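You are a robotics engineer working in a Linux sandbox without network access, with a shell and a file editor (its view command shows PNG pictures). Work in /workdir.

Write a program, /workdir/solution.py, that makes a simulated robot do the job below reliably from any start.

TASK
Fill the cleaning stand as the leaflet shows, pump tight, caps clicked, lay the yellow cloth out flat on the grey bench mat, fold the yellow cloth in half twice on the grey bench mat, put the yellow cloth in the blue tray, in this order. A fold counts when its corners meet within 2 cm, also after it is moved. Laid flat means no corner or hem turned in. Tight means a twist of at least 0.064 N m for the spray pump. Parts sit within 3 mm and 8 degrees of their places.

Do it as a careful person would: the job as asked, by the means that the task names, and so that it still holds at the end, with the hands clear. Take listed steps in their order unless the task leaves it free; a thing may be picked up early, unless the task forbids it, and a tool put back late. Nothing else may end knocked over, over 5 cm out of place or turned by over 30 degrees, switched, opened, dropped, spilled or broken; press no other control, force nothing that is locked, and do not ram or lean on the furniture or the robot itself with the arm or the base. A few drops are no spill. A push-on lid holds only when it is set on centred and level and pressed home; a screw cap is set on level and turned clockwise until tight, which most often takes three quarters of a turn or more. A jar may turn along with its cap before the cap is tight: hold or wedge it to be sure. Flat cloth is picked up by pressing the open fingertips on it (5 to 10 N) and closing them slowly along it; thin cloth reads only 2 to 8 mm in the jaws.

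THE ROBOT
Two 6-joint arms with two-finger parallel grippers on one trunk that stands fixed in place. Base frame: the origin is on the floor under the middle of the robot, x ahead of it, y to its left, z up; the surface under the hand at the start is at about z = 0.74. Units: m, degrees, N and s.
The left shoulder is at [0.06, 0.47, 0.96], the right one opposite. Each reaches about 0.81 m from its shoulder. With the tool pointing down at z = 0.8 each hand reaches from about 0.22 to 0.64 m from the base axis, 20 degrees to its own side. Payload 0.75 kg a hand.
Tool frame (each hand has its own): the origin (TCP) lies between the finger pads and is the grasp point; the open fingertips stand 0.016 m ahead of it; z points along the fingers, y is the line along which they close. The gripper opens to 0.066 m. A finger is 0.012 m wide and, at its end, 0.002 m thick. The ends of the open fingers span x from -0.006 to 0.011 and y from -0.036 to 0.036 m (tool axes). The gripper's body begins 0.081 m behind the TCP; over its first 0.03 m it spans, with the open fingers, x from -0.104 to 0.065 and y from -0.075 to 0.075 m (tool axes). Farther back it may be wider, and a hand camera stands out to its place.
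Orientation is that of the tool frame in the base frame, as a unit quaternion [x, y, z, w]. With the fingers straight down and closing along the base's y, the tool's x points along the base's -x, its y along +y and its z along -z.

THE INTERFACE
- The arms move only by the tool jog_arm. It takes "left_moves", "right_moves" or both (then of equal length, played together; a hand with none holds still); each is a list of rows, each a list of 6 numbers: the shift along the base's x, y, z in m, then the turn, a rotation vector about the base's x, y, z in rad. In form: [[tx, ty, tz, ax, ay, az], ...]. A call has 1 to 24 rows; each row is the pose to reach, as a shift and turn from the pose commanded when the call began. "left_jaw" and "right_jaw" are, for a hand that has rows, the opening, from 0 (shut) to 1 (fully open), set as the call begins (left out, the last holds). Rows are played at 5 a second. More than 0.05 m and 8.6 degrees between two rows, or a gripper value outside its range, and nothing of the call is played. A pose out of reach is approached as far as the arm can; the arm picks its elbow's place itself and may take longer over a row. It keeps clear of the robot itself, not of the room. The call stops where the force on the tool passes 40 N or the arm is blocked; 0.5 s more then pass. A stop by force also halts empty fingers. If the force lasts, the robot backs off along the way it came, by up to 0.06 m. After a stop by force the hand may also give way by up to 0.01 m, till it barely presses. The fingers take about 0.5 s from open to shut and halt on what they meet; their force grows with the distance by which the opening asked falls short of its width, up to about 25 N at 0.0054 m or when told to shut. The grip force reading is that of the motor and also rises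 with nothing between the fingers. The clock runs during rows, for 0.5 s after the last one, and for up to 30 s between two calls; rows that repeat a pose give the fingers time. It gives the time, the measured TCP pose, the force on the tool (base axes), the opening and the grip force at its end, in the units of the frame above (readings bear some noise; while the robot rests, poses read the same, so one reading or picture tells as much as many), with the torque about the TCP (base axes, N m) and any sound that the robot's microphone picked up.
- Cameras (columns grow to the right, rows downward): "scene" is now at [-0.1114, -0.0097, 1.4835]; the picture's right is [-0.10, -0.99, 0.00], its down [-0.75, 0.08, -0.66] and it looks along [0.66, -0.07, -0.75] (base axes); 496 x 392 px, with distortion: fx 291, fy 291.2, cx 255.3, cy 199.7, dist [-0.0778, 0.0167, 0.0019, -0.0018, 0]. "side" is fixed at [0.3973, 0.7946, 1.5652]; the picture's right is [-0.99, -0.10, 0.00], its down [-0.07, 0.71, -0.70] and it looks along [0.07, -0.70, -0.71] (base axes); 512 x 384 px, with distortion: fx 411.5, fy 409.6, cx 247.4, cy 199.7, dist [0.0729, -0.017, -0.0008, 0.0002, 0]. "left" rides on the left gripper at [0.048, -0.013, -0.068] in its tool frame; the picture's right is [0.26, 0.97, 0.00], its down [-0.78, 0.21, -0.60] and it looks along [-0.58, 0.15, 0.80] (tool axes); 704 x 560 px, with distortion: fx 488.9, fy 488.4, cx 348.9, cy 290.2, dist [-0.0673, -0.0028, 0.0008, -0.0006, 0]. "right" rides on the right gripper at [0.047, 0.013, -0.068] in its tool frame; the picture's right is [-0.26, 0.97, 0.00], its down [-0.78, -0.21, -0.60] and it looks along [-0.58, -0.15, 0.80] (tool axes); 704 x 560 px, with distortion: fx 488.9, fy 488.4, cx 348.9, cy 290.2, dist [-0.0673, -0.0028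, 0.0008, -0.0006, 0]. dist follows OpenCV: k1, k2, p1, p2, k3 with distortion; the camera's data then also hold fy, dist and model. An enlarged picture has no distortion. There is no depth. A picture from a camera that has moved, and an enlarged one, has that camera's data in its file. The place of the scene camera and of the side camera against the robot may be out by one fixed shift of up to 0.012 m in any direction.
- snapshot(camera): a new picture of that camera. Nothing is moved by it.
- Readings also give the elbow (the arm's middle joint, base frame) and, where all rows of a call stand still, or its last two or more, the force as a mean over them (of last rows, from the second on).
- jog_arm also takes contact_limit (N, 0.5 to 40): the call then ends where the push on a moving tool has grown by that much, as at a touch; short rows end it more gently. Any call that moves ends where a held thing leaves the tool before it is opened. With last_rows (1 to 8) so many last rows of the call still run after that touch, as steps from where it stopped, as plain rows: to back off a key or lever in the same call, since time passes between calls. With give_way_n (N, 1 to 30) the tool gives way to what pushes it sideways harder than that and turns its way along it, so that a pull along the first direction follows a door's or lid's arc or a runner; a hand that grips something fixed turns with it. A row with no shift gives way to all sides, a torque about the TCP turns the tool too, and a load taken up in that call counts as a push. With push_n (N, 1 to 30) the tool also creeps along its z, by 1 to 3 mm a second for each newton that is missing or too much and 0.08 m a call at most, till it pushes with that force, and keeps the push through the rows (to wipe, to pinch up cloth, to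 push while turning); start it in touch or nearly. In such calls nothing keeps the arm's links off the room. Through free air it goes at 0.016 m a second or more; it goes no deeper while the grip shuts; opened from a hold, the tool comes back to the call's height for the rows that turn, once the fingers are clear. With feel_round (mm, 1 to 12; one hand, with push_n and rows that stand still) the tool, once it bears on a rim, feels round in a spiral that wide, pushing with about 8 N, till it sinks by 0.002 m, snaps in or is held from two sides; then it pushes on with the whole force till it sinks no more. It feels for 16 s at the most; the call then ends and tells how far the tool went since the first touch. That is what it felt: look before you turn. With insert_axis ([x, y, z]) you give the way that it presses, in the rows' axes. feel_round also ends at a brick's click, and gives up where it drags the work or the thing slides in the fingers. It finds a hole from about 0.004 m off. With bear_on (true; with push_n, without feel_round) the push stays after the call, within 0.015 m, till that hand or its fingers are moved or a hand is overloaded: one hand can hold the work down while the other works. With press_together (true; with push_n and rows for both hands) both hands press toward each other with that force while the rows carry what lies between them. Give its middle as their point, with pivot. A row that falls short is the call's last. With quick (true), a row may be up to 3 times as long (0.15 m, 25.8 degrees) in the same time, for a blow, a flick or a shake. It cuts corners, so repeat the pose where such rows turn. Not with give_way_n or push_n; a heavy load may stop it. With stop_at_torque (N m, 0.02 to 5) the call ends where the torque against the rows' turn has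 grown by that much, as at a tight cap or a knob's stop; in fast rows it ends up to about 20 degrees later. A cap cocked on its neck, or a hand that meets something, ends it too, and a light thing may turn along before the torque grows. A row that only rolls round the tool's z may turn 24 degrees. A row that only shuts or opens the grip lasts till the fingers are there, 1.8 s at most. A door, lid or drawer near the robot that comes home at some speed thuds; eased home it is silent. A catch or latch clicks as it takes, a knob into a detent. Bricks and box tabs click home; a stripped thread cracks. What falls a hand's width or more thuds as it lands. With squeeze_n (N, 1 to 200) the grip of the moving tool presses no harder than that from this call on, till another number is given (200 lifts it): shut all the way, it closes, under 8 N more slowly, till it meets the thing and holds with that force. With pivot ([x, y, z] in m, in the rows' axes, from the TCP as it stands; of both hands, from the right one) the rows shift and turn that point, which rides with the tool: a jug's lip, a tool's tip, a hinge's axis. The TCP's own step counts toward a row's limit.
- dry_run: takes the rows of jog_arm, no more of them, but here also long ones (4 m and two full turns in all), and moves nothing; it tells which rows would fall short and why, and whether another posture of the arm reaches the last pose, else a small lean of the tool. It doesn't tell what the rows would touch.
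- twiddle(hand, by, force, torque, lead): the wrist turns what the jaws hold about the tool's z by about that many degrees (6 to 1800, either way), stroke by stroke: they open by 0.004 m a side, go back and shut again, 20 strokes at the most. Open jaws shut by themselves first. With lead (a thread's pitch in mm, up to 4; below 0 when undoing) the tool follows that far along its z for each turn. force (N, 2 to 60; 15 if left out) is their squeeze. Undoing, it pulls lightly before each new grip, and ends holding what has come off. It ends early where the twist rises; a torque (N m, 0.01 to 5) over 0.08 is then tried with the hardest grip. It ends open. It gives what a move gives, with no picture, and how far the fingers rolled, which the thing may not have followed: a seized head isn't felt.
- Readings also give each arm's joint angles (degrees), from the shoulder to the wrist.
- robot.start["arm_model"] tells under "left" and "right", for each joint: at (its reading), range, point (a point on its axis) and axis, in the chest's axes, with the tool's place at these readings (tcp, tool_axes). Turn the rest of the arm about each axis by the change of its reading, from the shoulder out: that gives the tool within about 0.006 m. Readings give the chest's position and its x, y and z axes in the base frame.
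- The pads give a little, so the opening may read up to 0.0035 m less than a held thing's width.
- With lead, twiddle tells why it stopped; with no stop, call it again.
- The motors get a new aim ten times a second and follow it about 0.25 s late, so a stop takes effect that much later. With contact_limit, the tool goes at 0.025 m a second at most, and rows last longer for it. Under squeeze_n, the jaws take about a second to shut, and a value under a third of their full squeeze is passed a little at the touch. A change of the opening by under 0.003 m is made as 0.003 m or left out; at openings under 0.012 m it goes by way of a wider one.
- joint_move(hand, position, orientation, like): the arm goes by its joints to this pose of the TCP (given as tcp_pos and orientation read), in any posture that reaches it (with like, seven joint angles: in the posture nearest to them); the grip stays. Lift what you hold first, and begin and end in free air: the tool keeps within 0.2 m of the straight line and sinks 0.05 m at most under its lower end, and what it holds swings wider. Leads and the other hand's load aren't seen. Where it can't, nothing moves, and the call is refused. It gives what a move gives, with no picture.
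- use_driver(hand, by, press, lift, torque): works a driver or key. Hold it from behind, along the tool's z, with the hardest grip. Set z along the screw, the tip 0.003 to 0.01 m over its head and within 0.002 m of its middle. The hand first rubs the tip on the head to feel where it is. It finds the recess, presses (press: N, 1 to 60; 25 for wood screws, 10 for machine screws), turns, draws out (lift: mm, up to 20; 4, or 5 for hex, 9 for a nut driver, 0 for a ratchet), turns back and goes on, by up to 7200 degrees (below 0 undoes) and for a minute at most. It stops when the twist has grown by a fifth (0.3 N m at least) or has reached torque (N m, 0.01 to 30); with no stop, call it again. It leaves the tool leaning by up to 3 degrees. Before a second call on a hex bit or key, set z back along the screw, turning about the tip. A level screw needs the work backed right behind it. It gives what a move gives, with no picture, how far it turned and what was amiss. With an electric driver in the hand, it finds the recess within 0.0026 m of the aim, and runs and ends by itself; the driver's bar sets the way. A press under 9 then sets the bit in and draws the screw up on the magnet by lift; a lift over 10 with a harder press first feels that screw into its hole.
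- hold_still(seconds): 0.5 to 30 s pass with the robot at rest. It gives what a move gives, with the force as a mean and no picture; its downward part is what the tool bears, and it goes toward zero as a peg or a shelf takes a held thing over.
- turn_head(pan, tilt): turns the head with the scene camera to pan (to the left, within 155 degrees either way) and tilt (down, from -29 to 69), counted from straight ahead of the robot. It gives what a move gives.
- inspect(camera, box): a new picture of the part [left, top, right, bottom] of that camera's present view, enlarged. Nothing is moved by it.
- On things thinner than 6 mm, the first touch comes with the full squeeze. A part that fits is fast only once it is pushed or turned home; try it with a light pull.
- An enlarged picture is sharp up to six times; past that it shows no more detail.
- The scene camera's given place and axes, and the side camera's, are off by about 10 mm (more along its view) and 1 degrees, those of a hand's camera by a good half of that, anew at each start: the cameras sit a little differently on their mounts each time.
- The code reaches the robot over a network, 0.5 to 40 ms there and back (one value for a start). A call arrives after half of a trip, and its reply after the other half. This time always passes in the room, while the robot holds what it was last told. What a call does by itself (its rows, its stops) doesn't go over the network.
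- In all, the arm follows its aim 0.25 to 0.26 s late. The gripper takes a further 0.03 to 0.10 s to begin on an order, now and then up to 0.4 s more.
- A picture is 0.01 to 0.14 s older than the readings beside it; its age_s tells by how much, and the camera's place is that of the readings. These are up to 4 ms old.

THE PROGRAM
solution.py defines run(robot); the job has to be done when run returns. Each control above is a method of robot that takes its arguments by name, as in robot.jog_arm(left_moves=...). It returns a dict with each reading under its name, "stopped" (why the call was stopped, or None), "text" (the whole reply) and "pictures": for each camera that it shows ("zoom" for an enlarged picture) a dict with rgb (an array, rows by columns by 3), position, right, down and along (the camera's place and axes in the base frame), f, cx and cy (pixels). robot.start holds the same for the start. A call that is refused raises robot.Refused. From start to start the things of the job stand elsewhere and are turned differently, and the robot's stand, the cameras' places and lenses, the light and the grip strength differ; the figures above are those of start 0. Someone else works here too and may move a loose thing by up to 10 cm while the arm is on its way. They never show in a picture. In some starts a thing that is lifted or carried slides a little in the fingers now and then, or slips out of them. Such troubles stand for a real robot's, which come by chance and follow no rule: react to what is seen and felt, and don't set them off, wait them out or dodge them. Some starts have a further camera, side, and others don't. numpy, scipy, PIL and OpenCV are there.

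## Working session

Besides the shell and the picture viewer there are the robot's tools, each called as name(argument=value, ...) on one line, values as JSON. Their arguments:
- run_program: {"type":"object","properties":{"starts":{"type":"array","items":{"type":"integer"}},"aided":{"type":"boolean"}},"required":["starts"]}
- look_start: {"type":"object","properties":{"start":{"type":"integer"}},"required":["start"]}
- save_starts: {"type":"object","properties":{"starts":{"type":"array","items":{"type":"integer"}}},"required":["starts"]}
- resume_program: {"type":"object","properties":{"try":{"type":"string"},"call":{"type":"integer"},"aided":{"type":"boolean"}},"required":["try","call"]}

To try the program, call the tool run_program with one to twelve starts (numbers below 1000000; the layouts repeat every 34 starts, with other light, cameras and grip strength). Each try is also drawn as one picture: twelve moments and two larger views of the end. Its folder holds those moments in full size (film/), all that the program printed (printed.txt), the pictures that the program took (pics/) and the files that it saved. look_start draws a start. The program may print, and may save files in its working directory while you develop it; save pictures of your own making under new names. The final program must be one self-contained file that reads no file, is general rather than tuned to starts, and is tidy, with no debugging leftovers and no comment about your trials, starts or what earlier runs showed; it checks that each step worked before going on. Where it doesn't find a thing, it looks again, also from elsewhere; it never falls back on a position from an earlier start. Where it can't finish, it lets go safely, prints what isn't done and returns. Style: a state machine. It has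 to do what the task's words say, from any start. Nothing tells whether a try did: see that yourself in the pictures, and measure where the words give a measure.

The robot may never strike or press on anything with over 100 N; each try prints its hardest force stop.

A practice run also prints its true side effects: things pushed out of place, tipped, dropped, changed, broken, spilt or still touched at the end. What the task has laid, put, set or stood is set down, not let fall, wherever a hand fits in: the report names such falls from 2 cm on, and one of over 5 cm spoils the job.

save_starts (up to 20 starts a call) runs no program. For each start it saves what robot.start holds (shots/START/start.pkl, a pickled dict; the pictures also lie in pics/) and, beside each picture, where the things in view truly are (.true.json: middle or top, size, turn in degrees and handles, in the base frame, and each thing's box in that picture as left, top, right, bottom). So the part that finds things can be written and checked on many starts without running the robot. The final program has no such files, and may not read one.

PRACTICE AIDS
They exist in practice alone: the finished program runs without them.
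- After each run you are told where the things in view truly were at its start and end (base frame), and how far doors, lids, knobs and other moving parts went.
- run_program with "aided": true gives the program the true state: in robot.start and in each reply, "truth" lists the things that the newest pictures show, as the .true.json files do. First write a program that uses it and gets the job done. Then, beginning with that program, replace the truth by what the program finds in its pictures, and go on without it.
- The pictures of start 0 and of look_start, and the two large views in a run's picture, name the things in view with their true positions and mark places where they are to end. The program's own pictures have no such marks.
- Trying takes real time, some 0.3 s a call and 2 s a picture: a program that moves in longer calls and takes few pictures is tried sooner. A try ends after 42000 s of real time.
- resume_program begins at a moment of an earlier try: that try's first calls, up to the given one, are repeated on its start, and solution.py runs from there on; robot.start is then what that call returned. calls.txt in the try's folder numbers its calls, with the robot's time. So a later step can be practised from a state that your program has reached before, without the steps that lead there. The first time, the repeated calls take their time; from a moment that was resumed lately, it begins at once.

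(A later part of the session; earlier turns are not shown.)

View /workdir/start0/pics/000_scene.png

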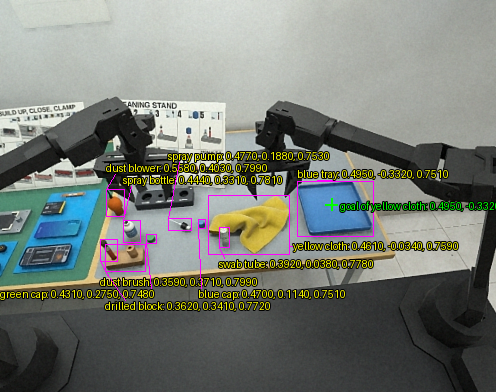

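```bash
cd /workdir; cat runs/009_start18/notes.txt | cut -c1-260 | head -120; ls runs/009_start18
```

```text
[24 29s] cal [-1.47 -0.28  0.01  1.9  -1.09 -0.9 ] [-6.08 -4.71  4.95] [-2.22 -0.43  0.14  4.35  2.58 -0.77] [-1.63 -3.86 -1.58] [ -0.77  -1.64 -27.28] [-0.02  0.33 -0.27]
[24 29s] found dust blower [ 0.8  -3.21  1.48]
[24 29s] found dust brush [ 0.67 -1.75  0.98]
[24 29s] found green cap [ 0.11 -2.56  1.61]
[24 29s] found blue cap [ 0.85 -3.56  1.5 ]
[24 29s] found spray bottle [-1.72 -2.75  2.07]
[24 29s] found spray pump [ 0.64 -5.01  2.72]
[24 29s] found swab tube [ 1.54 -0.95 -0.83]
[24 29s] missing set()
[24 29s] PLAN spray bottle left True cost 11 tilt [10, 10] q [-51.62  67.39  39.06   0.89  63.57  -3.93] [-30.97  48.92  74.2   -1.2   46.92   5.77] 0.1s
[26 39s]   hover spray bottle 0.8220338983050848 0.6612995 [-0.03 -1.06  0.48]
[27 41s]   at [ 1.02 -0.08 -0.22]
[27 41s]   settled [ 1.02 -0.08 -0.22]
[28 42s]   width 31.9 33.6
[32 47s]   sight 0.841897233201581 0.955 [ 0.72 -0.71  0.11] [-0.65  0.7  -0.52]
[32 47s]   in hand 0.9122137404580153 [-2.09  0.02  0.17] 0.28567384547587327
[33 48s]   over p [501.25 201.94 826.27] err [ 0.24  0.29 -1.12] [-0.03 -0.12  0.01] lag [-0.02 -0.15 -0.16 -0.05  0.03  0.  ] F [2.6, -0.5, 4.5] T [0.14, 0.26, 0.0] w 0.0319
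[33 48s]   foot err [ 0.35  0.26 -1.12]
[34 49s]   mid p [500.69 202.21 813.14] err [-0.31  0.56 -2.25] [ 0.02 -0.08  0.01] lag [-0.01 -0.2  -0.22 -0.08  0.18  0.02] F [2.5, -0.1, 4.2] T [0.18, 0.21, -0.01] w 0.0319
[35 50s]   in p [501.46 201.69 801.12] err [0.45 0.04 1.23] [-0.09 -0.2  -0.09] lag [-0.03  0.3  -0.24 -0.02 -0.43 -0.11] F [-7.6, 4.7, 9.9] T [0.2, 0.37, -0.1] w 0.0319
[39 54s]   mounted spray bottle 0.9271523178807947 0.73580986 [-0.07  0.13  1.43] 0.24014136871032712
[39 54s]   TRUTH ([0.5, 0.207, 0.786], 0, 99.0, [0.745, 0.827]) None
[39 54s] PLAN spray pump left True cost 65 tilt [25, 70] q [-13.7   60.9   62.76 -19.03  74.88 -39.44] [ -53.25   65.84   61.96   67.45   86.29 -129.05] 0.2s
[41 59s]   hover spray pump 0.8744186046511628 0.8276534 [ 1.09 -0.85 -1.66]
[42 61s]   at [-0.47 -0.06  2.3 ]
[42 61s]   settled [-0.47 -0.06  2.3 ]
[43 62s]   width 21.5 22.4
[47 68s]   base 0.0
[47 68s]   sight 0.0 0.0 [0. 0. 0.] [0. 0. 0.]
[47 68s]   in hand 0.7741935483870968 [-1.01  0.14  0.4 ] 0.3999633804503303
[48 70s]   over p [496.54 197.84 904.56] err [ 0.13  0.06 -0.93] [-0.13 -0.1  -0.09] lag [ 0.19 -0.12 -0.18  0.03  0.14 -0.02] F [1.7, -2.5, 3.5] T [0.17, -0.05, 0.16] w 0.0215
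[48 70s]   foot err [ 0.26 -0.1  -0.93]
[49 72s]   collar err [-0.19  0.17 -0.82]
[50 73s]   in p [499.72 195.56 841.45] err [ 3.31 -2.22  8.55] [ 0.01 -0.86 -0.31] lag [-0.03  0.63 -0.34 -0.12 -0.45 -0.89] F [-9.8, 7.7, 13.5] T [0.18, 0.19, 0.15] w 0.0215
[54 75s]   mounted spray pump 0.6292134831460674 0.69452417 [ 0.09 -0.2   4.82] 1.3754769074004327
[54 75s]   TRUTH ([0.499, 0.207, 0.809], 0, -130.0, [0.765, 0.853]) ([0.499, 0.207, 0.786], 0, 99.0, [0.745, 0.827])
[54 75s] SCREW lean 0 [-31.16  50.95  60.6    0.    68.45   4.84]
[56 80s]   hover spray pump 0.8823529411764706 0.5 [ 0.84 -0.56 -1.06]
[57 82s]   at [-0.49 -0.08  0.47]
[57 82s]   settled [-0.49 -0.08  0.47]
[58 83s]   width 21.3 22.4
[59 110s]   < twiddle the arm has no room for the strokes | fingers rolled: 155.0 / strokes: 5 / stopped: the arm has no room for the strokes
[59 110s]   tw p [499.66 199.6  839.6 ] err [-1.21 -1.75 -1.82] [   0.01    0.86 -170.25] lag [0. 0. 0. 0. 0. 0.] F [10.1, -5.1, 3.4] T [0.01, 0.3, 0.02] w 0.0211
[60 110s]   TRUTH ([0.498, 0.205, 0.808], 2, 75.0, [0.764, 0.853]) ([0.499, 0.206, 0.786], 2, 73.0, [0.745, 0.828])
[61 135s]   < twiddle the arm has no room for the strokes | fingers rolled: 16.0 / strokes: 3 / stopped: the arm has no room for the strokes
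[61 135s]   tw p [498.29 200.   837.17] err [-2.58 -1.34 -4.25] [   0.05    0.74 -136.12] lag [0. 0. 0. 0. 0. 0.] F [2.9, -1.2, 1.5] T [-0.01, 0.06, 0.08] w 0.0213
[62 135s]   TRUTH ([0.5, 0.206, 0.808], 1, 59.0, [0.764, 0.853]) ([0.5, 0.206, 0.786], 1, 71.0, [0.745, 0.828])
[67 138s]   mounted spray pump 0.6454849498327759 0.57898223 [ 0.09 -0.39  2.7 ] 0.27301945578778264
[67 138s] PLAN blue cap left True cost 0 tilt [0, 0] q [-38.83  46.62  86.69   0.01  46.66  -2.84] [-31.39  50.13  58.98   0.    70.89   4.61] 0.0s
[69 144s]   hover blue cap 0.9327731092436975 0.69410896 [ 0.41  0.27 -0.33]
[70 145s]   at [-0.6   1.62  0.19]
[74 149s]   settled [-1.82  0.21  1.31]
[75 150s]   width 21.1 22.0
[79 153s]   base 0.7132616487455197
[79 153s]   sight 0.8549618320610687 0.7581699346405228 [ 0.3  -0.13  0.  ] [-0.55  0.78 -0.43]
[79 153s]   in hand 0.8205128205128205 [-0.02  0.05 -0.38] 0.12590369488004866
[80 155s]   over p [503.51 199.2  876.38] err [-0.67 -0.27 -2.5 ] [ 0.24  0.06 -0.07] lag [ 0.15 -0.32 -0.05 -0.19 -0.07  0.15] F [2.4, -2.0, 5.2] T [0.23, 0.19, 0.0] w 0.0211
[84 158s]   foot err [-0.75  0.67 -5.14]
[85 159s]   mid p [505.6  198.7  865.96] err [ 1.42 -0.77 -0.92] [ 0.05 -0.12 -0.06] lag [ 0.04 -0.47  0.44 -0.12 -0.45  0.01] F [1.7, -1.0, 4.4] T [0.19, 0.2, -0.01] w 0.0211
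[86 160s]   < jog_arm  | heard: snap
[86 160s]   in p [508.22 196.78 857.4 ] err [ 4.04 -2.69  1.52] [-0.66 -1.09 -0.12] lag [ 0.03  0.64  0.92 -0.01 -0.84 -0.09] F [6.5, -2.3, 19.7] T [0.19, 0.31, 0.01] w 0.021
[90 163s]   mounted blue cap 0.7203791469194313 0.9936151 [-0.36 -0.08  0.63] 0.1569350465706206
[90 163s]   TRUTH ([0.499, 0.207, 0.846], 0, -50.0, [0.835, 0.856]) ([0.499, 0.207, 0.808], 0, 57.0, [0.764, 0.852])
[90 163s] PLAN dust brush left True cost 2 tilt [0, 0] q [-47.65  33.63  99.14   0.04  47.19   0.33] [-35.93  58.84  51.77   0.    69.38  48.07] 0.0s
[92 165s]   hover dust brush 0.9328358208955224 0.92310023 [-0.5   0.32  0.45]
[93 167s]   at [-1.5   1.44 -1.09]
[97 170s]   settled [-0.77  0.47  1.77]
[98 172s]   width 12.9 13.4
[102 175s]   sight 0.8076923076923077 0.9105882352941177 [ 0.96 -0.35  0.26] [-0.93 -0.05 -0.78]
[102 175s]   in hand 0.9065420560747663 [-0.62  0.01 -0.54] 0.9210888239015015
[103 177s]   over p [499.68 151.48 836.98] err [-0.48  0.3  -0.81] [ 0.34  0.04 -0.12] lag [-0.1  -0.28  0.16  0.08 -0.42 -0.1 ] F [2.4, -1.3, 3.8] T [0.07, 0.26, -0.02] w 0.0129
[105 178s]   foot err [-0.02  0.27 -3.86]
[106 179s]   mid p [499.71 150.5  824.12] err [-0.45 -0.67 -1.66] [ 0.16 -0.04 -0.07] lag [ 0.09 -0.35 -0.05 -0.52 -0.31  0.08] F [-4.7, 5.1, 3.9] T [0.19, 0.14, 0.04] w 0.0129
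[107 181s]   in p [500.99 150.09 811.58] err [ 0.82 -1.08  1.3 ] [-0.03 -0.25 -0.11] lag [ 0.06 -0.    0.39 -0.16 -0.72 -0.  ] F [6.1, -3.3, 13.3] T [0.25, 0.39, 0.04] w 0.0129
[111 184s]   mounted dust brush 0.8711111111111111 0.92801136 [-0.48  0.16 -0.21] 0.6320123161244
[111 184s]   TRUTH ([0.499, 0.159, 0.8], 0, -141.0, [0.745, 0.855]) None
[111 184s] PLAN swab tube left True cost 7 tilt [0, 0] q [-60.84  31.76 106.09   0.14  42.06  -0.95] [-38.96  64.61  42.15   0.    73.24  57.04] 0.1s
[113 188s]   hover swab tube 0.7362637362637363 0.5 [ 0.08  0.64 -0.5 ]
[114 190s]   at [-0.98  1.42 -0.04]
[118 193s]   settled [-0.52  0.53  2.21]
[119 194s]   width 22.9 24.4
[123 199s]   sight 0.684931506849315 0.8753117206982544 [ 1.09 -0.66  0.13] [-0.9   0.47 -0.74]
[123 199s]   in hand 0.7577639751552795 [-0.06  0.24 -1.05] 0.35508227451126056
[124 200s]   over p [499.16 116.53 827.54] err [-0.01  1.21 -1.46] [ 0.07  0.15 -0.14] lag [-0.1  -0.23 -0.35  0.2  -0.16 -0.25] F [-2.2, 1.2, 3.3] T [0.08, 0.27, 0.03] w 0.0229
[128 204s]   foot err [ 1.05 -0.96 -5.14]
[129 204s]   mid p [499.84 114.31 820.83] err [ 0.67 -1.01  3.83] [-0.15 -0.3   0.06] lag [-0.12  0.08  0.21 -0.06 -0.74 -0.  ] F [9.4, -7.7, 13.1] T [0.36, 0.26, -0.01] w 0.0229
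[130 206s]   in p [499.64 114.06 801.36] err [ 0.47 -1.26 -0.13] [-0.25 -0.39  0.  ] lag [-0.09  0.08 -0.28 -0.09 -0.23 -0.03] F [1.4, 0.2, 11.0] T [0.15, 0.35, 0.04] w 0.0229
[134 209s]   mounted swab tube 0.7131474103585658 0.0 [-0.36  0.69 -0.85] 0.5349043547321358
[134 209s]   TRUTH ([0.499, 0.123, 0.783], 0, -24.0, [0.745, 0.82]) None
[134 209s] PLAN green cap left True cost 2 tilt [0, 0] q [-47.69  54.65  70.99   0.02  54.34   0.3 ] [-38.92  63.09  40.01   0.    76.9   45.08] 0.0s
[136 213s]   hover green cap 0.9224806201550387 0.6317148 [ 0.16 -0.41  0.49]
[137 215s]   at [-0.88  1.21  0.63]
[140 217s]   settled [-0.51  0.67  1.43]
[141 218s]   width 24.1 25.2
[145 222s]   base 0.722007722007722
[145 222s]   sight 0.784 0.7241379310344828 [ 0.1  -0.16  0.03] [-0.78  0.38 -0.64]
[145 222s]   in hand 0.8470588235294118 [-0.19 -0.05  0.02] 0.2788420338050422
[146 224s]   over p [499.23 114.   843.67] err [-0.79 -0.74 -1.33] [ 0.17  0.24 -0.1 ] lag [ 0.13 -0.52  0.48 -0.02 -0.58  0.04] F [3.1, -2.9, 4.5] T [0.19, 0.16, 0.04] w 0.0241
[150 227s]   foot err [ 0.66  0.34 -4.36]
[151 228s]   mid p [501.73 114.15 833.9 ] err [ 1.7  -0.59  0.89] [ 0.06 -0.1  -0.1 ] lag [ 0.19 -0.58  0.94 -0.11 -0.97  0.08] F [0.2, -2.1, 7.2] T [0.26, 0.21, -0.01] w 0.0241
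[152 229s]   < jog_arm  | heard: snap
[152 229s]   in p [502.64 112.25 831.19] err [ 2.61 -2.49  2.18] [-0.57 -0.55 -0.16] lag [ 0.19  0.41  1.25  0.12 -1.52 -0.02] F [6.0, -6.7, 19.9] T [0.43, 0.5, -0.02] w 0.0244
[156 232s]   mounted green cap 0.5991902834008097 0.9947076 [-0.28 -0.08  3.62] 0.6158255271554702
[156 232s]   TRUTH ([0.499, 0.123, 0.819], 0, -9.0, [0.811, 0.827]) ([0.499, 0.123, 0.783], 0, -23.0, [0.745, 0.82])
[156 232s] PLAN dust blower left True cost 14 tilt [0, 0] q [-28.83  34.21 102.53   0.03  43.01  -4.85] [-42.47  75.24  22.1    0.    82.66  53.53] 0.1s
[158 236s]   hover dust blower 0.93717277486911 0.72277904 [-0.17  0.12  0.34]
[159 237s]   at [-1.75  1.57 -0.29]
[163 240s]   settled [-1.04  0.68  1.41]
[164 242s]   width 40.2 45.193291582274725
[168 249s]   sight 0.7285714285714285 0.8402366863905325 [ 1.21 -0.36  0.17] [-1.17  0.27 -0.97]
[168 249s]   in hand 0.7754010695187166 [-1.52  1.16 -0.11] 2.063492962066291
[169 250s]   over p [499.33  69.65 824.82] err [ 1.2   0.89 -0.09] [0.26 0.13 0.24] lag [-0.21 -1.76  2.14  0.25 -1.41 -0.07] F [-11.7, 11.0, 0.5] T [-0.26, -0.14, -0.02] w 0.0398
[170 251s]   foot err [-0.06  0.45 -0.48]
[171 252s]   mid p [499.15  68.44 815.06] err [ 1.02 -0.32  2.15] [ 0.04 -0.27  0.1 ] lag [-0.12 -3.36  1.16 -0.18 -0.79 -0.02] F [18.1, -16.4, -2.7] T [0.19, 0.17, -0.02] w 0.0398
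[172 254s]   in p [498.25  68.98 793.9 ] err [ 0.12  0.21 -3.51] [ 0.16 -0.3  -0.07] lag [-0.05  0.   -0.66 -0.33  0.41 -0.06] F [0.9, 0.1, 6.4] T [0.19, 0.04, -0.02] w 0.0389
[176 257s]   mounted dust blower 0.7490196078431373 0.9512026 [0.44 0.23 1.51] 0.2785726759011284
[176 257s]   TRUTH ([0.5, 0.076, 0.804], 0, -68.0, [0.745, 0.863]) None
[178 263s] END wall 559 cpu 17
cal.pkl
calls.txt
film
film.png
img
log.pkl
notes.txt
pics
printed.txt
solution.py
state
```

```bash
cd /workdir/dev; cat > e5.py <<'EOF'
exec(open('/workdir/dev/e_common.py').read())
def mount(c,b,F,name):
    while True:
        tr,direct=F.plan(name)
        note('PLAN',name,tr.hand,direct,'cost %.0f'%tr.cost,'tilt',[round(angle_between(p.R[:,2],-UP)/DEG) for p in (tr.pick.tool,tr.place.tool)])
        mid=tr.place.tool*tr.grip.held; F.pick(tr)
        if direct: break
        F.set_down(tr.place.tool,mid)
    F.carry(tr.place.tool.shifted(UP*(entry_of(name)+0.025)))
    seat=F.insert()
    if 'cap' in name: note('CLICK',F.press_home())
    F.let_go(tr.grip.opening(0.009))
    try: F.check_mount(name,seat)
    finally: note('  TRUTH',tru(name),tru(MOUNTS[name][0])); save(b)
VAR=[(20,0,20),(5,8,25),(0,8,10),(10,5,15),(10,0,15),(5,4,10)]
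def screw(c,b,F):
    name='spray pump'; F.use('left'); base=b.things['spray bottle']; arm=F.arm
    press,wedge,squeeze=VAR[S%6]; note('VARIANT press,wedge,squeeze',press,wedge,squeeze)
    for stroke in range(2):
        g,tools=F.screwing_stroke(); note('STROKE',len(tools)*8,'lean',angle_between(tools[0].R[:,2],-UP)/DEG,inverse('left',tools[0])/DEG,inverse('left',tools[-1])/DEG)
        first=F.hover_over(g,tools[0],0.014); shift=first.p-tools[0].p; tools=[t.shifted(shift) for t in tools]
        PARTS[name].squeeze=squeeze; F.close_on(g,tools[0]); PARTS[name].squeeze=20
        side=unit(at_height(SHOULDER['left']-tools[0].p,0))*wedge*MM
        def aims(T): return [a+arm.bearing_down(press) for a in arm.aims_along([t.shifted(side) for t in T])]
        c.play({'left':aims(tools[:1])*2}); rep(c,'left','  pressed',tools[0])
        for k in range(1,len(tools),3):
            st=c.play({'left':aims(tools[k:k+3])}); T=TAP.last['left_wrist_torque']; Fo=TAP.last['left_contact_force']; lag=(arm.aim-arm.q)[5]/DEG
            c.view('scene',base.point(0.06),0.07); p,bo=TAP.truth[name],TAP.truth['spray bottle']
            note('  turn',(k+2)*8,'lag %.2f'%lag,'Tz',T[2],'F',Fo,'pump',p['yaw'],'bottle',bo['yaw'],'rel',(p['yaw']-bo['yaw']+180)%360-180,'z',p['foot_top_z'],'tilt',p['tilt'],bo['tilt'],'err',(arm.pose.p-tools[min(k+2,len(tools)-1)].p)*1e3)
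            if st: break
        c.play({'left':arm.aims_along([arm.pose.toward(tools[-1],1)])})
        F.let_go(0.036)
    F.check_mount(name,seat_of(name,base)); save(b)
def exp(robot):
    c,b=begin(robot); F=Fitter(b)
    for name in MOUNTS:
        for attempt in range(3):
            try:
                if name not in b.mounted: mount(c,b,F,name)
                if name=='spray pump': screw(c,b,F)
                break
            except Trouble as t:
                note('TROUBLE',t)
                if F.load: F.let_go(0.06)
                F.withdraw(F.hand); b.refresh()
                if name in b.mounted or name not in b.things: break
    F.park()
EOF
python3 mk.py e5.py && timeout 500 python3 t_plan.py 0 3 8 10 22 25 33
```

```text
 0 -0.33 | L0/0:0 | L24/70:48 | L0/0:0 | L0/0:5 | L0/0:19 | L5/5:14 | L10/10:41  2s
 3 -0.38 | L0/0:4 | L16/4:77 L40/54:27 | L0/0:1 | L0/0:2 | L0/0:10 | L0/0:2 | L5/5:18  16s
 8 -0.43 | L0/0:6 | L16/4:77 L40/54:28 | L0/0:3 | L0/0:2 | L40/40:65 | L0/0:1 | L0/0:10  14s
10 -0.48 | L40/40:53 | L24/70:46 | R5/5:19 L10/10:10 | L5/5:33 | L15/15:58 | L20/20:40 | R35/35:46  2s
22 -0.48 | L10/10:10 | L42/54:82 | L5/5:5 | L5/5:33 | L15/15:54 | L20/20:40 | L0/0:39 R35/35:39  2s
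25 -0.53 | L35/35:36 | R16/16:63 L40/54:31 | L10/10:13 | R40/40:48 | R35/35:41 | L30/30:77 | L0/0:26 R25/25:26  4s
33 -0.28 | L0/0:0 | L32/28:119 L40/54:27 | L0/0:0 | L0/0:3 | L0/0:10 | L0/0:2 | L0/0:4  15s
```

run_program(starts=[0,3,8,10,11,22,25,29,33,2,5,19], aided=true)

```text
start 0: the program ran to its end; ended at 283 s after 209 calls; force stops 0; side effects: none; picture: runs/010_start0/film.png
truly, at the start (base frame, m): spray bottle middle [0.444, 0.331, 0.781], turned 1.0 degrees; swab tube middle [0.392, 0.038, 0.778], turned 1.0 degrees; dust blower middle [0.558, 0.403, 0.799], turned -60.0 degrees; dust brush middle [0.359, 0.371, 0.799], turned -86.0 degrees; spray pump middle [0.477, 0.188, 0.753], turned -121.0 degrees; blue cap middle [0.47, 0.114, 0.751], turned -141.0 degrees; green cap middle [0.431, 0.275, 0.748], turned 163.0 degrees; yellow cloth middle [0.461, -0.034, 0.759], its own corners [[0.426, 0.045, 0.743], [0.494, -0.033, 0.743], [0.574, -0.146, 0.743], [0.344, -0.047, 0.743]], 35% lying open; grey bench mat top [0.645, -0.02, 0.74], turned -90.0 degrees; care tray top [0.495, -0.332, 0.744], turned -90.0 degrees; drilled block middle [0.362, 0.341, 0.772], turned -86.0 degrees; blue tray middle [0.495, -0.332, 0.751], turned -90.0 degrees
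truly, at the end (base frame, m): spray bottle middle [0.599, 0.307, 0.786], turned 179.0 degrees; swab tube middle [0.599, 0.223, 0.783], turned -31.0 degrees; dust blower middle [0.6, 0.176, 0.804], turned -13.0 degrees; dust brush middle [0.599, 0.259, 0.8], turned -145.0 degrees; spray pump middle [0.599, 0.307, 0.805], turned -42.0 degrees; blue cap middle [0.599, 0.307, 0.843], turned -117.0 degrees; green cap middle [0.599, 0.223, 0.819], turned 106.0 degrees; yellow cloth middle [0.461, -0.034, 0.759], its own corners [[0.426, 0.045, 0.743], [0.494, -0.033, 0.743], [0.574, -0.146, 0.743], [0.344, -0.047, 0.743]], 35% lying open; grey bench mat top [0.645, -0.02, 0.74], turned -90.0 degrees; care tray top [0.495, -0.332, 0.744], turned -90.0 degrees; phone frame middle [0.395, 0.595, 0.756], turned -90.0 degrees; drilled block middle [0.362, 0.341, 0.772], turned -86.0 degrees; glass back middle [0.5, 0.595, 0.753], turned -90.0 degrees; large parts board middle [0.513, 0.595, 0.746], turned -90.0 degrees; thumb nut middle [0.435, 0.757, 0.751], turned -90.0 degrees; press bar middle [0.363, 0.845, 0.756], turned -90.0 degrees

start 3: the program ran to its end; ended at 238 s after 170 calls; force stops 0; side effects: none; picture: runs/010_start3/film.png
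truly, at the start (base frame, m): spray bottle middle [0.382, -0.014, 0.781], turned -131.0 degrees; swab tube middle [0.389, 0.378, 0.778], turned -170.0 degrees; dust blower middle [0.52, 0.348, 0.799], turned -173.0 degrees; dust brush middle [0.319, 0.265, 0.799], turned -104.0 degrees; spray pump middle [0.479, 0.242, 0.753], turned -81.0 degrees; blue cap middle [0.397, 0.231, 0.751], turned 74.0 degrees; green cap middle [0.325, 0.05, 0.748], turned -130.0 degrees; yellow cloth middle [0.517, -0.12, 0.759], its own corners [[0.489, -0.031, 0.743], [0.553, -0.105, 0.743], [0.608, -0.157, 0.767], [0.397, -0.114, 0.743]], 32% lying open; grey bench mat top [0.595, -0.07, 0.74], turned -90.0 degrees; care tray top [0.445, -0.382, 0.744], turned -90.0 degrees; drilled block middle [0.312, 0.236, 0.772], turned -104.0 degrees; blue tray middle [0.445, -0.382, 0.751], turned -90.0 degrees; leaflet middle [0.728, 0.143, 0.873], turned -93.0 degrees
truly, at the end (base frame, m): spray bottle middle [0.416, 0.224, 0.757], turned 71.0 degrees; swab tube middle [0.389, 0.378, 0.778], turned -170.0 degrees; dust blower middle [0.52, 0.348, 0.799], turned -173.0 degrees; dust brush middle [0.319, 0.265, 0.799], turned -104.0 degrees; spray pump middle [0.432, 0.218, 0.757], turned 71.0 degrees; blue cap middle [0.379, 0.18, 0.751], turned 86.0 degrees; green cap middle [0.325, 0.05, 0.748], turned -130.0 degrees; yellow cloth middle [0.517, -0.12, 0.759], its own corners [[0.489, -0.031, 0.743], [0.553, -0.105, 0.743], [0.608, -0.157, 0.767], [0.397, -0.114, 0.743]], 32% lying open; grey bench mat top [0.595, -0.07, 0.74], turned -90.0 degrees; care tray top [0.445, -0.382, 0.744], turned -90.0 degrees; phone frame middle [0.345, 0.545, 0.756], turned -90.0 degrees; thumb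 nut middle [0.385, 0.707, 0.751], turned -90.0 degrees; glass back middle [0.45, 0.545, 0.753], turned -90.0 degrees; large parts board middle [0.463, 0.545, 0.746], turned -90.0 degrees; press bar middle [0.313, 0.795, 0.756], turned -90.0 degrees; blue tray middle [0.445, -0.382, 0.751], turned -90.0 degrees

start 8: the program ran to its end; ended at 56 s after 40 calls; force stops 0; side effects: none; picture: runs/010_start8/film.png
truly, at the start (base frame, m): spray bottle middle [0.364, -0.03, 0.781], turned 83.0 degrees; swab tube middle [0.516, -0.089, 0.778], turned 148.0 degrees; dust blower middle [0.307, 0.033, 0.799], turned 104.0 degrees; dust brush middle [0.297, 0.297, 0.799], turned -105.0 degrees; spray pump middle [0.441, 0.132, 0.753], turned -107.0 degrees; blue cap middle [0.299, 0.101, 0.751], turned -134.0 degrees; green cap middle [0.368, 0.198, 0.748], turned -93.0 degrees; yellow cloth middle [0.477, -0.208, 0.758], its own corners [[0.453, -0.117, 0.743], [0.508, -0.197, 0.743], [0.59, -0.309, 0.753], [0.354, -0.204, 0.743]], 35% lying open; grey bench mat top [0.545, -0.12, 0.74], turned -90.0 degrees; care tray top [0.395, -0.432, 0.744], turned -90.0 degrees; drilled block middle [0.29, 0.268, 0.772], turned -105.0 degrees; blue tray middle [0.395, -0.432, 0.751], turned -90.0 degrees
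truly, at the end (base frame, m): spray bottle middle [0.499, 0.207, 0.786], turned 107.0 degrees; swab tube middle [0.516, -0.089, 0.778], turned 148.0 degrees; dust blower middle [0.307, 0.033, 0.799], turned 104.0 degrees; dust brush middle [0.297, 0.297, 0.799], turned -105.0 degrees; spray pump middle [0.441, 0.132, 0.753], turned -107.0 degrees; blue cap middle [0.299, 0.101, 0.751], turned -134.0 degrees; green cap middle [0.368, 0.198, 0.748], turned -93.0 degrees; yellow cloth middle [0.477, -0.208, 0.758], its own corners [[0.453, -0.117, 0.743], [0.508, -0.197, 0.743], [0.59, -0.309, 0.753], [0.354, -0.204, 0.743]], 35% lying open; grey bench mat top [0.545, -0.12, 0.74], turned -90.0 degrees; care tray top [0.395, -0.432, 0.744], turned -90.0 degrees; drilled block middle [0.29, 0.268, 0.772], turned -105.0 degrees; leaflet middle [0.714, 0.057, 0.873], turned -101.0 degrees; ribbon cable middle [0.557, 0.495, 0.751], turned -90.0 degrees; glass back middle [0.4, 0.495, 0.753], turned -90.0 degrees; large parts board middle [0.413, 0.495, 0.746], turned -90.0 degrees; phone battery middle [0.495, 0.545, 0.754], turned -90.0 degrees

start 10: the program ran to its end; ended at 309 s after 205 calls; force stops 0; side effects: none; picture: runs/010_start10/film.png
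truly, at the start (base frame, m): spray bottle middle [0.407, -0.151, 0.781], turned 90.0 degrees; swab tube middle [0.346, -0.009, 0.778], turned 175.0 degrees; dust blower middle [0.291, -0.055, 0.799], turned -78.0 degrees; dust brush middle [0.319, 0.206, 0.799], turned -103.0 degrees; spray pump middle [0.513, 0.239, 0.753], turned -179.0 degrees; blue cap middle [0.531, -0.099, 0.751], turned 111.0 degrees; green cap middle [0.401, 0.222, 0.748], turned 126.0 degrees; yellow cloth middle [0.481, -0.236, 0.761], its own corners [[0.46, -0.155, 0.743], [0.509, -0.239, 0.743], [0.593, -0.323, 0.751], [0.371, -0.202, 0.746]], 24% lying open; grey bench mat top [0.595, -0.17, 0.74], turned -90.0 degrees; care tray top [0.445, -0.482, 0.744], turned -90.0 degrees; drilled block middle [0.312, 0.176, 0.772], turned -103.0 degrees; leaflet middle [0.705, -0.081, 0.873], turned -90.0 degrees; blue tray middle [0.445, -0.482, 0.751], turned -90.0 degrees
truly, at the end (base frame, m): spray bottle middle [0.549, 0.157, 0.786], turned 75.0 degrees; swab tube middle [0.549, 0.073, 0.783], turned -115.0 degrees; dust blower middle [0.548, 0.028, 0.804], turned 144.0 degrees; dust brush middle [0.549, 0.109, 0.8], turned -20.0 degrees; spray pump middle [0.549, 0.157, 0.809], turned 26.0 degrees; blue cap middle [0.549, 0.157, 0.848], turned 129.0 degrees; green cap middle [0.549, 0.073, 0.82], turned 79.0 degrees; yellow cloth middle [0.481, -0.236, 0.761], its own corners [[0.46, -0.155, 0.743], [0.509, -0.239, 0.743], [0.593, -0.323, 0.751], [0.371, -0.202, 0.746]], 24% lying open; grey bench mat top [0.595, -0.17, 0.74], turned -90.0 degrees; care tray top [0.445, -0.482, 0.744], turned -90.0 degrees; press bar middle [0.313, 0.695, 0.756], turned -90.0 degrees; phone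 frame middle [0.345, 0.445, 0.756], turned -90.0 degrees; thumb nut middle [0.385, 0.607, 0.751], turned -90.0 degrees; press parts board middle [0.353, 0.695, 0.746], turned -90.0 degrees; blue tray middle [0.445, -0.482, 0.751], turned -90.0 degrees; press pad middle [0.385, 0.757, 0.754], turned -90.0 degrees

start 11: the simulator could not run this start; take another

start 22: the simulator could not run this start; take another

start 25: the program ran to its end; ended at 361 s after 229 calls; force stops 0; side effects: none; picture: runs/010_start25/film.png
truly, at the start (base frame, m): spray bottle middle [0.342, -0.159, 0.781], turned -93.0 degrees; swab tube middle [0.397, 0.064, 0.778], turned -70.0 degrees; dust blower middle [0.541, 0.23, 0.799], turned 0.0 degrees; dust brush middle [0.319, 0.132, 0.799], turned -105.0 degrees; spray pump middle [0.452, -0.044, 0.753], turned 70.0 degrees; blue cap middle [0.345, 0.218, 0.751], turned -48.0 degrees; green cap middle [0.399, 0.187, 0.748], turned 96.0 degrees; yellow cloth middle [0.413, -0.23, 0.761], its own corners [[0.39, -0.146, 0.743], [0.443, -0.23, 0.743], [0.531, -0.309, 0.747], [0.296, -0.205, 0.746]], 25% lying open; grey bench mat top [0.595, -0.22, 0.74], turned -90.0 degrees; care tray top [0.445, -0.532, 0.744], turned -90.0 degrees; drilled block middle [0.311, 0.103, 0.772], turned -105.0 degrees; blue tray middle [0.445, -0.532, 0.751], turned -90.0 degrees; phone frame middle [0.345, 0.395, 0.756], turned -90.0 degrees; glass back middle [0.45, 0.395, 0.753], turned -90.0 degrees; large parts board middle [0.463, 0.395, 0.746], turned -90.0 degrees
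truly, at the end (base frame, m): spray bottle middle [0.549, 0.107, 0.786], turned -56.0 degrees; swab tube middle [0.549, 0.023, 0.783], turned -64.0 degrees; dust blower middle [0.55, -0.023, 0.804], turned -23.0 degrees; dust brush middle [0.549, 0.059, 0.8], turned -128.0 degrees; spray pump middle [0.321, -0.004, 0.758], turned 164.0 degrees; blue cap middle [0.166, -0.007, 0.057], turned -118.0 degrees; green cap middle [0.549, 0.023, 0.82], turned -81.0 degrees; yellow cloth middle [0.413, -0.23, 0.761], its own corners [[0.39, -0.146, 0.743], [0.443, -0.23, 0.743], [0.531, -0.308, 0.747], [0.296, -0.205, 0.746]], 25% lying open; grey bench mat top [0.595, -0.22, 0.74], turned -90.0 degrees; care tray top [0.445, -0.532, 0.744], turned -90.0 degrees; press bar middle [0.313, 0.645, 0.756], turned -90.0 degrees; thumb nut middle [0.385, 0.557, 0.751], turned -90.0 degrees; press parts board middle [0.353, 0.645, 0.746], turned -90.0 degrees; phone frame middle [0.345, 0.395, 0.756], turned -90.0 degrees; blue tray middle [0.445, -0.532, 0.751], turned -90.0 degrees; press pad middle [0.385, 0.707, 0.754], turned -90.0 degrees

start 29: the program ran to its end; ended at 331 s after 219 calls; force stops 0; side effects: none; picture: runs/010_start29/film.png
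truly, at the start (base frame, m): spray bottle middle [0.298, 0.258, 0.781], turned -45.0 degrees; swab tube middle [0.597, -0.057, 0.778], turned 147.0 degrees; dust blower middle [0.584, 0.257, 0.799], turned -140.0 degrees; dust brush middle [0.41, 0.259, 0.799], turned -114.0 degrees; spray pump middle [0.428, 0.017, 0.753], turned -140.0 degrees; blue cap middle [0.455, 0.112, 0.751], turned 14.0 degrees; green cap middle [0.348, -0.052, 0.748], turned 71.0 degrees; yellow cloth middle [0.499, -0.243, 0.759], its own corners [[0.453, -0.156, 0.743], [0.536, -0.24, 0.743], [0.624, -0.334, 0.743], [0.381, -0.285, 0.743]], 36% lying open; grey bench mat top [0.595, -0.17, 0.74], turned -90.0 degrees; care tray top [0.445, -0.482, 0.744], turned -90.0 degrees; drilled block middle [0.398, 0.232, 0.772], turned -114.0 degrees; phone frame middle [0.345, 0.445, 0.756], turned -90.0 degrees; glass back middle [0.45, 0.445, 0.753], turned -90.0 degrees; large parts board middle [0.464, 0.445, 0.746], turned -90.0 degrees
truly, at the end (base frame, m): spray bottle middle [0.549, 0.157, 0.786], turned 148.0 degrees; swab tube middle [0.549, 0.072, 0.783], turned -44.0 degrees; dust blower middle [0.55, 0.028, 0.804], turned 65.0 degrees; dust brush middle [0.549, 0.109, 0.8], turned -151.0 degrees; spray pump middle [0.549, 0.157, 0.807], turned 44.0 degrees; blue cap middle [0.549, 0.157, 0.844], turned 8.0 degrees; green cap middle [0.549, 0.072, 0.819], turned 48.0 degrees; yellow cloth middle [0.499, -0.243, 0.759], its own corners [[0.453, -0.156, 0.743], [0.536, -0.24, 0.743], [0.624, -0.334, 0.743], [0.381, -0.285, 0.743]], 36% lying open; grey bench mat top [0.595, -0.17, 0.74], turned -90.0 degrees; care tray top [0.445, -0.482, 0.744], turned -90.0 degrees;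 press bar middle [0.313, 0.695, 0.756], turned -90.0 degrees; phone frame middle [0.345, 0.445, 0.756], turned -90.0 degrees; thumb nut middle [0.385, 0.607, 0.751], turned -90.0 degrees; press parts board middle [0.353, 0.695, 0.746], turned -90.0 degrees; blue tray middle [0.445, -0.482, 0.751], turned -90.0 degrees; glass back middle [0.45, 0.445, 0.753], turned -90.0 degrees

start 33: the program ran to its end; ended at 483 s after 349 calls; force stops 1, the hardest at 40 N; side effects: none; picture: runs/010_start33/film.png
truly, at the start (base frame, m): spray bottle middle [0.42, 0.364, 0.781], turned -156.0 degrees; swab tube middle [0.359, 0.122, 0.778], turned -120.0 degrees; dust blower middle [0.363, 0.23, 0.799], turned -75.0 degrees; dust brush middle [0.307, 0.37, 0.799], turned -71.0 degrees; spray pump middle [0.494, 0.232, 0.753], turned -96.0 degrees; blue cap middle [0.445, 0.255, 0.751], turned -162.0 degrees; green cap middle [0.409, 0.146, 0.748], turned -175.0 degrees; yellow cloth middle [0.49, -0.014, 0.759], its own corners [[0.498, 0.08, 0.743], [0.531, -0.021, 0.743], [0.552, -0.158, 0.743], [0.366, 0.02, 0.743]], 37% lying open; grey bench mat top [0.595, 0.03, 0.74], turned -90.0 degrees; care tray top [0.445, -0.282, 0.744], turned -90.0 degrees; drilled block middle [0.317, 0.341, 0.772], turned -71.0 degrees; blue tray middle [0.445, -0.282, 0.751], turned -90.0 degrees
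truly, at the end (base frame, m): spray bottle middle [0.389, 0.362, 0.757], turned -125.0 degrees; swab tube middle [0.549, 0.272, 0.783], turned -157.0 degrees; dust blower middle [0.548, 0.226, 0.804], turned -124.0 degrees; dust brush middle [0.55, 0.309, 0.8], turned -96.0 degrees; spray pump middle [0.404, 0.351, 0.757], turned -125.0 degrees; blue cap middle [0.473, 0.425, 0.751], turned 19.0 degrees; green cap middle [0.549, 0.273, 0.82], turned 151.0 degrees; yellow cloth middle [0.49, -0.014, 0.759], its own corners [[0.498, 0.08, 0.743], [0.531, -0.021, 0.743], [0.552, -0.158, 0.743], [0.366, 0.02, 0.743]], 37% lying open; grey bench mat top [0.595, 0.03, 0.74], turned -90.0 degrees; care tray top [0.445, -0.282, 0.744], turned -90.0 degrees; phone frame middle [0.345, 0.645, 0.756], turned -90.0 degrees; drilled block middle [0.318, 0.341, 0.772], turned -72.0 degrees; glass back middle [0.45, 0.645, 0.753], turned -90.0 degrees; large parts board middle [0.464, 0.645, 0.746], turned -90.0 degrees; thumb nut middle [0.385, 0.807, 0.751], turned -90.0 degrees; blue tray middle [0.445, -0.282, 0.751], turned -90.0 degrees

start 2: the simulator could not run this start; take another

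start 5: the program ran to its end; ended at 339 s after 242 calls; force stops 0; side effects: none; picture: runs/010_start5/film.png
truly, at the start (base frame, m): spray bottle middle [0.492, 0.138, 0.781], turned -24.0 degrees; swab tube middle [0.49, 0.33, 0.778], turned -118.0 degrees; dust blower middle [0.366, 0.1, 0.799], turned 122.0 degrees; dust brush middle [0.375, 0.348, 0.799], turned -60.0 degrees; spray pump middle [0.369, 0.214, 0.753], turned -164.0 degrees; blue cap middle [0.436, 0.428, 0.751], turned -172.0 degrees; green cap middle [0.289, -0.018, 0.748], turned 124.0 degrees; yellow cloth middle [0.54, -0.092, 0.759], its own corners [[0.506, 0.003, 0.743], [0.564, -0.082, 0.743], [0.663, -0.16, 0.743], [0.508, -0.087, 0.76]], 31% lying open; care tray top [0.445, -0.332, 0.744], turned -90.0 degrees; blue tray middle [0.445, -0.332, 0.751], turned -90.0 degrees; drilled block middle [0.39, 0.322, 0.772], turned -60.0 degrees; leaflet middle [0.688, 0.2, 0.873], turned -101.0 degrees
truly, at the end (base frame, m): spray bottle middle [0.549, 0.307, 0.786], turned -3.0 degrees; swab tube middle [0.549, 0.223, 0.783], turned -178.0 degrees; dust blower middle [0.549, 0.176, 0.804], turned -70.0 degrees; dust brush middle [0.549, 0.259, 0.8], turned -119.0 degrees; spray pump middle [0.549, 0.307, 0.806], turned -21.0 degrees; blue cap middle [0.548, 0.307, 0.845], turned 170.0 degrees; green cap middle [0.547, 0.224, 0.823], turned 118.0 degrees; yellow cloth middle [0.54, -0.092, 0.759], its own corners [[0.506, 0.003, 0.743], [0.564, -0.082, 0.743], [0.663, -0.16, 0.743], [0.508, -0.087, 0.76]], 31% lying open; care tray top [0.445, -0.332, 0.744], turned -90.0 degrees; phone frame middle [0.345, 0.595, 0.756], turned -90.0 degrees; glass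 back middle [0.45, 0.595, 0.753], turned -90.0 degrees; large parts board middle [0.464, 0.595, 0.746], turned -90.0 degrees; thumb nut middle [0.385, 0.757, 0.751], turned -90.0 degrees; blue tray middle [0.445, -0.332, 0.751], turned -90.0 degrees; drilled block middle [0.389, 0.323, 0.772], turned -60.0 degrees; press bar middle [0.313, 0.845, 0.756], turned -90.0 degrees

start 19: the program ran to its end; ended at 371 s after 261 calls; force stops 0; side effects: none; picture: runs/010_start19/film.png
truly, at the start (base frame, m): spray bottle middle [0.426, 0.348, 0.781], turned -175.0 degrees; swab tube middle [0.38, 0.115, 0.778], turned -125.0 degrees; dust blower middle [0.489, 0.276, 0.799], turned 63.0 degrees; dust brush middle [0.293, 0.269, 0.799], turned -85.0 degrees; spray pump middle [0.378, 0.339, 0.751], turned -105.0 degrees; blue cap middle [0.435, 0.163, 0.751], turned 122.0 degrees; green cap middle [0.479, 0.028, 0.748], turned 143.0 degrees; yellow cloth middle [0.409, -0.135, 0.761], its own corners [[0.372, -0.052, 0.743], [0.435, -0.129, 0.743], [0.534, -0.214, 0.743], [0.341, -0.11, 0.75]], 25% lying open; grey bench mat top [0.595, -0.07, 0.74], turned -90.0 degrees; care tray top [0.445, -0.382, 0.744], turned -90.0 degrees; drilled block middle [0.295, 0.239, 0.772], turned -85.0 degrees; blue tray middle [0.445, -0.382, 0.751], turned -90.0 degrees
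truly, at the end (base frame, m): spray bottle middle [0.356, 0.169, 0.757], turned -152.0 degrees; swab tube middle [0.549, 0.173, 0.783], turned -172.0 degrees; dust blower middle [0.55, 0.126, 0.804], turned -49.0 degrees; dust brush middle [0.549, 0.209, 0.8], turned -98.0 degrees; spray pump middle [0.365, 0.154, 0.757], turned -151.0 degrees; blue cap middle [0.368, 0.112, 0.751], turned 132.0 degrees; green cap middle [0.549, 0.173, 0.819], turned 96.0 degrees; yellow cloth middle [0.409, -0.135, 0.761], its own corners [[0.372, -0.052, 0.743], [0.435, -0.129, 0.743], [0.534, -0.214, 0.743], [0.341, -0.11, 0.75]], 25% lying open; grey bench mat top [0.595, -0.07, 0.74], turned -90.0 degrees; care tray top [0.445, -0.382, 0.744], turned -90.0 degrees; phone frame middle [0.345, 0.545, 0.756], turned -90.0 degrees; thumb nut middle [0.385, 0.707, 0.751], turned -90.0 degrees; glass back middle [0.45, 0.545, 0.753], turned -90.0 degrees; large parts board middle [0.464, 0.545, 0.746], turned -90.0 degrees; press bar middle [0.313, 0.795, 0.756], turned -90.0 degrees; blue tray middle [0.445, -0.382, 0.751], turned -90.0 degrees
```

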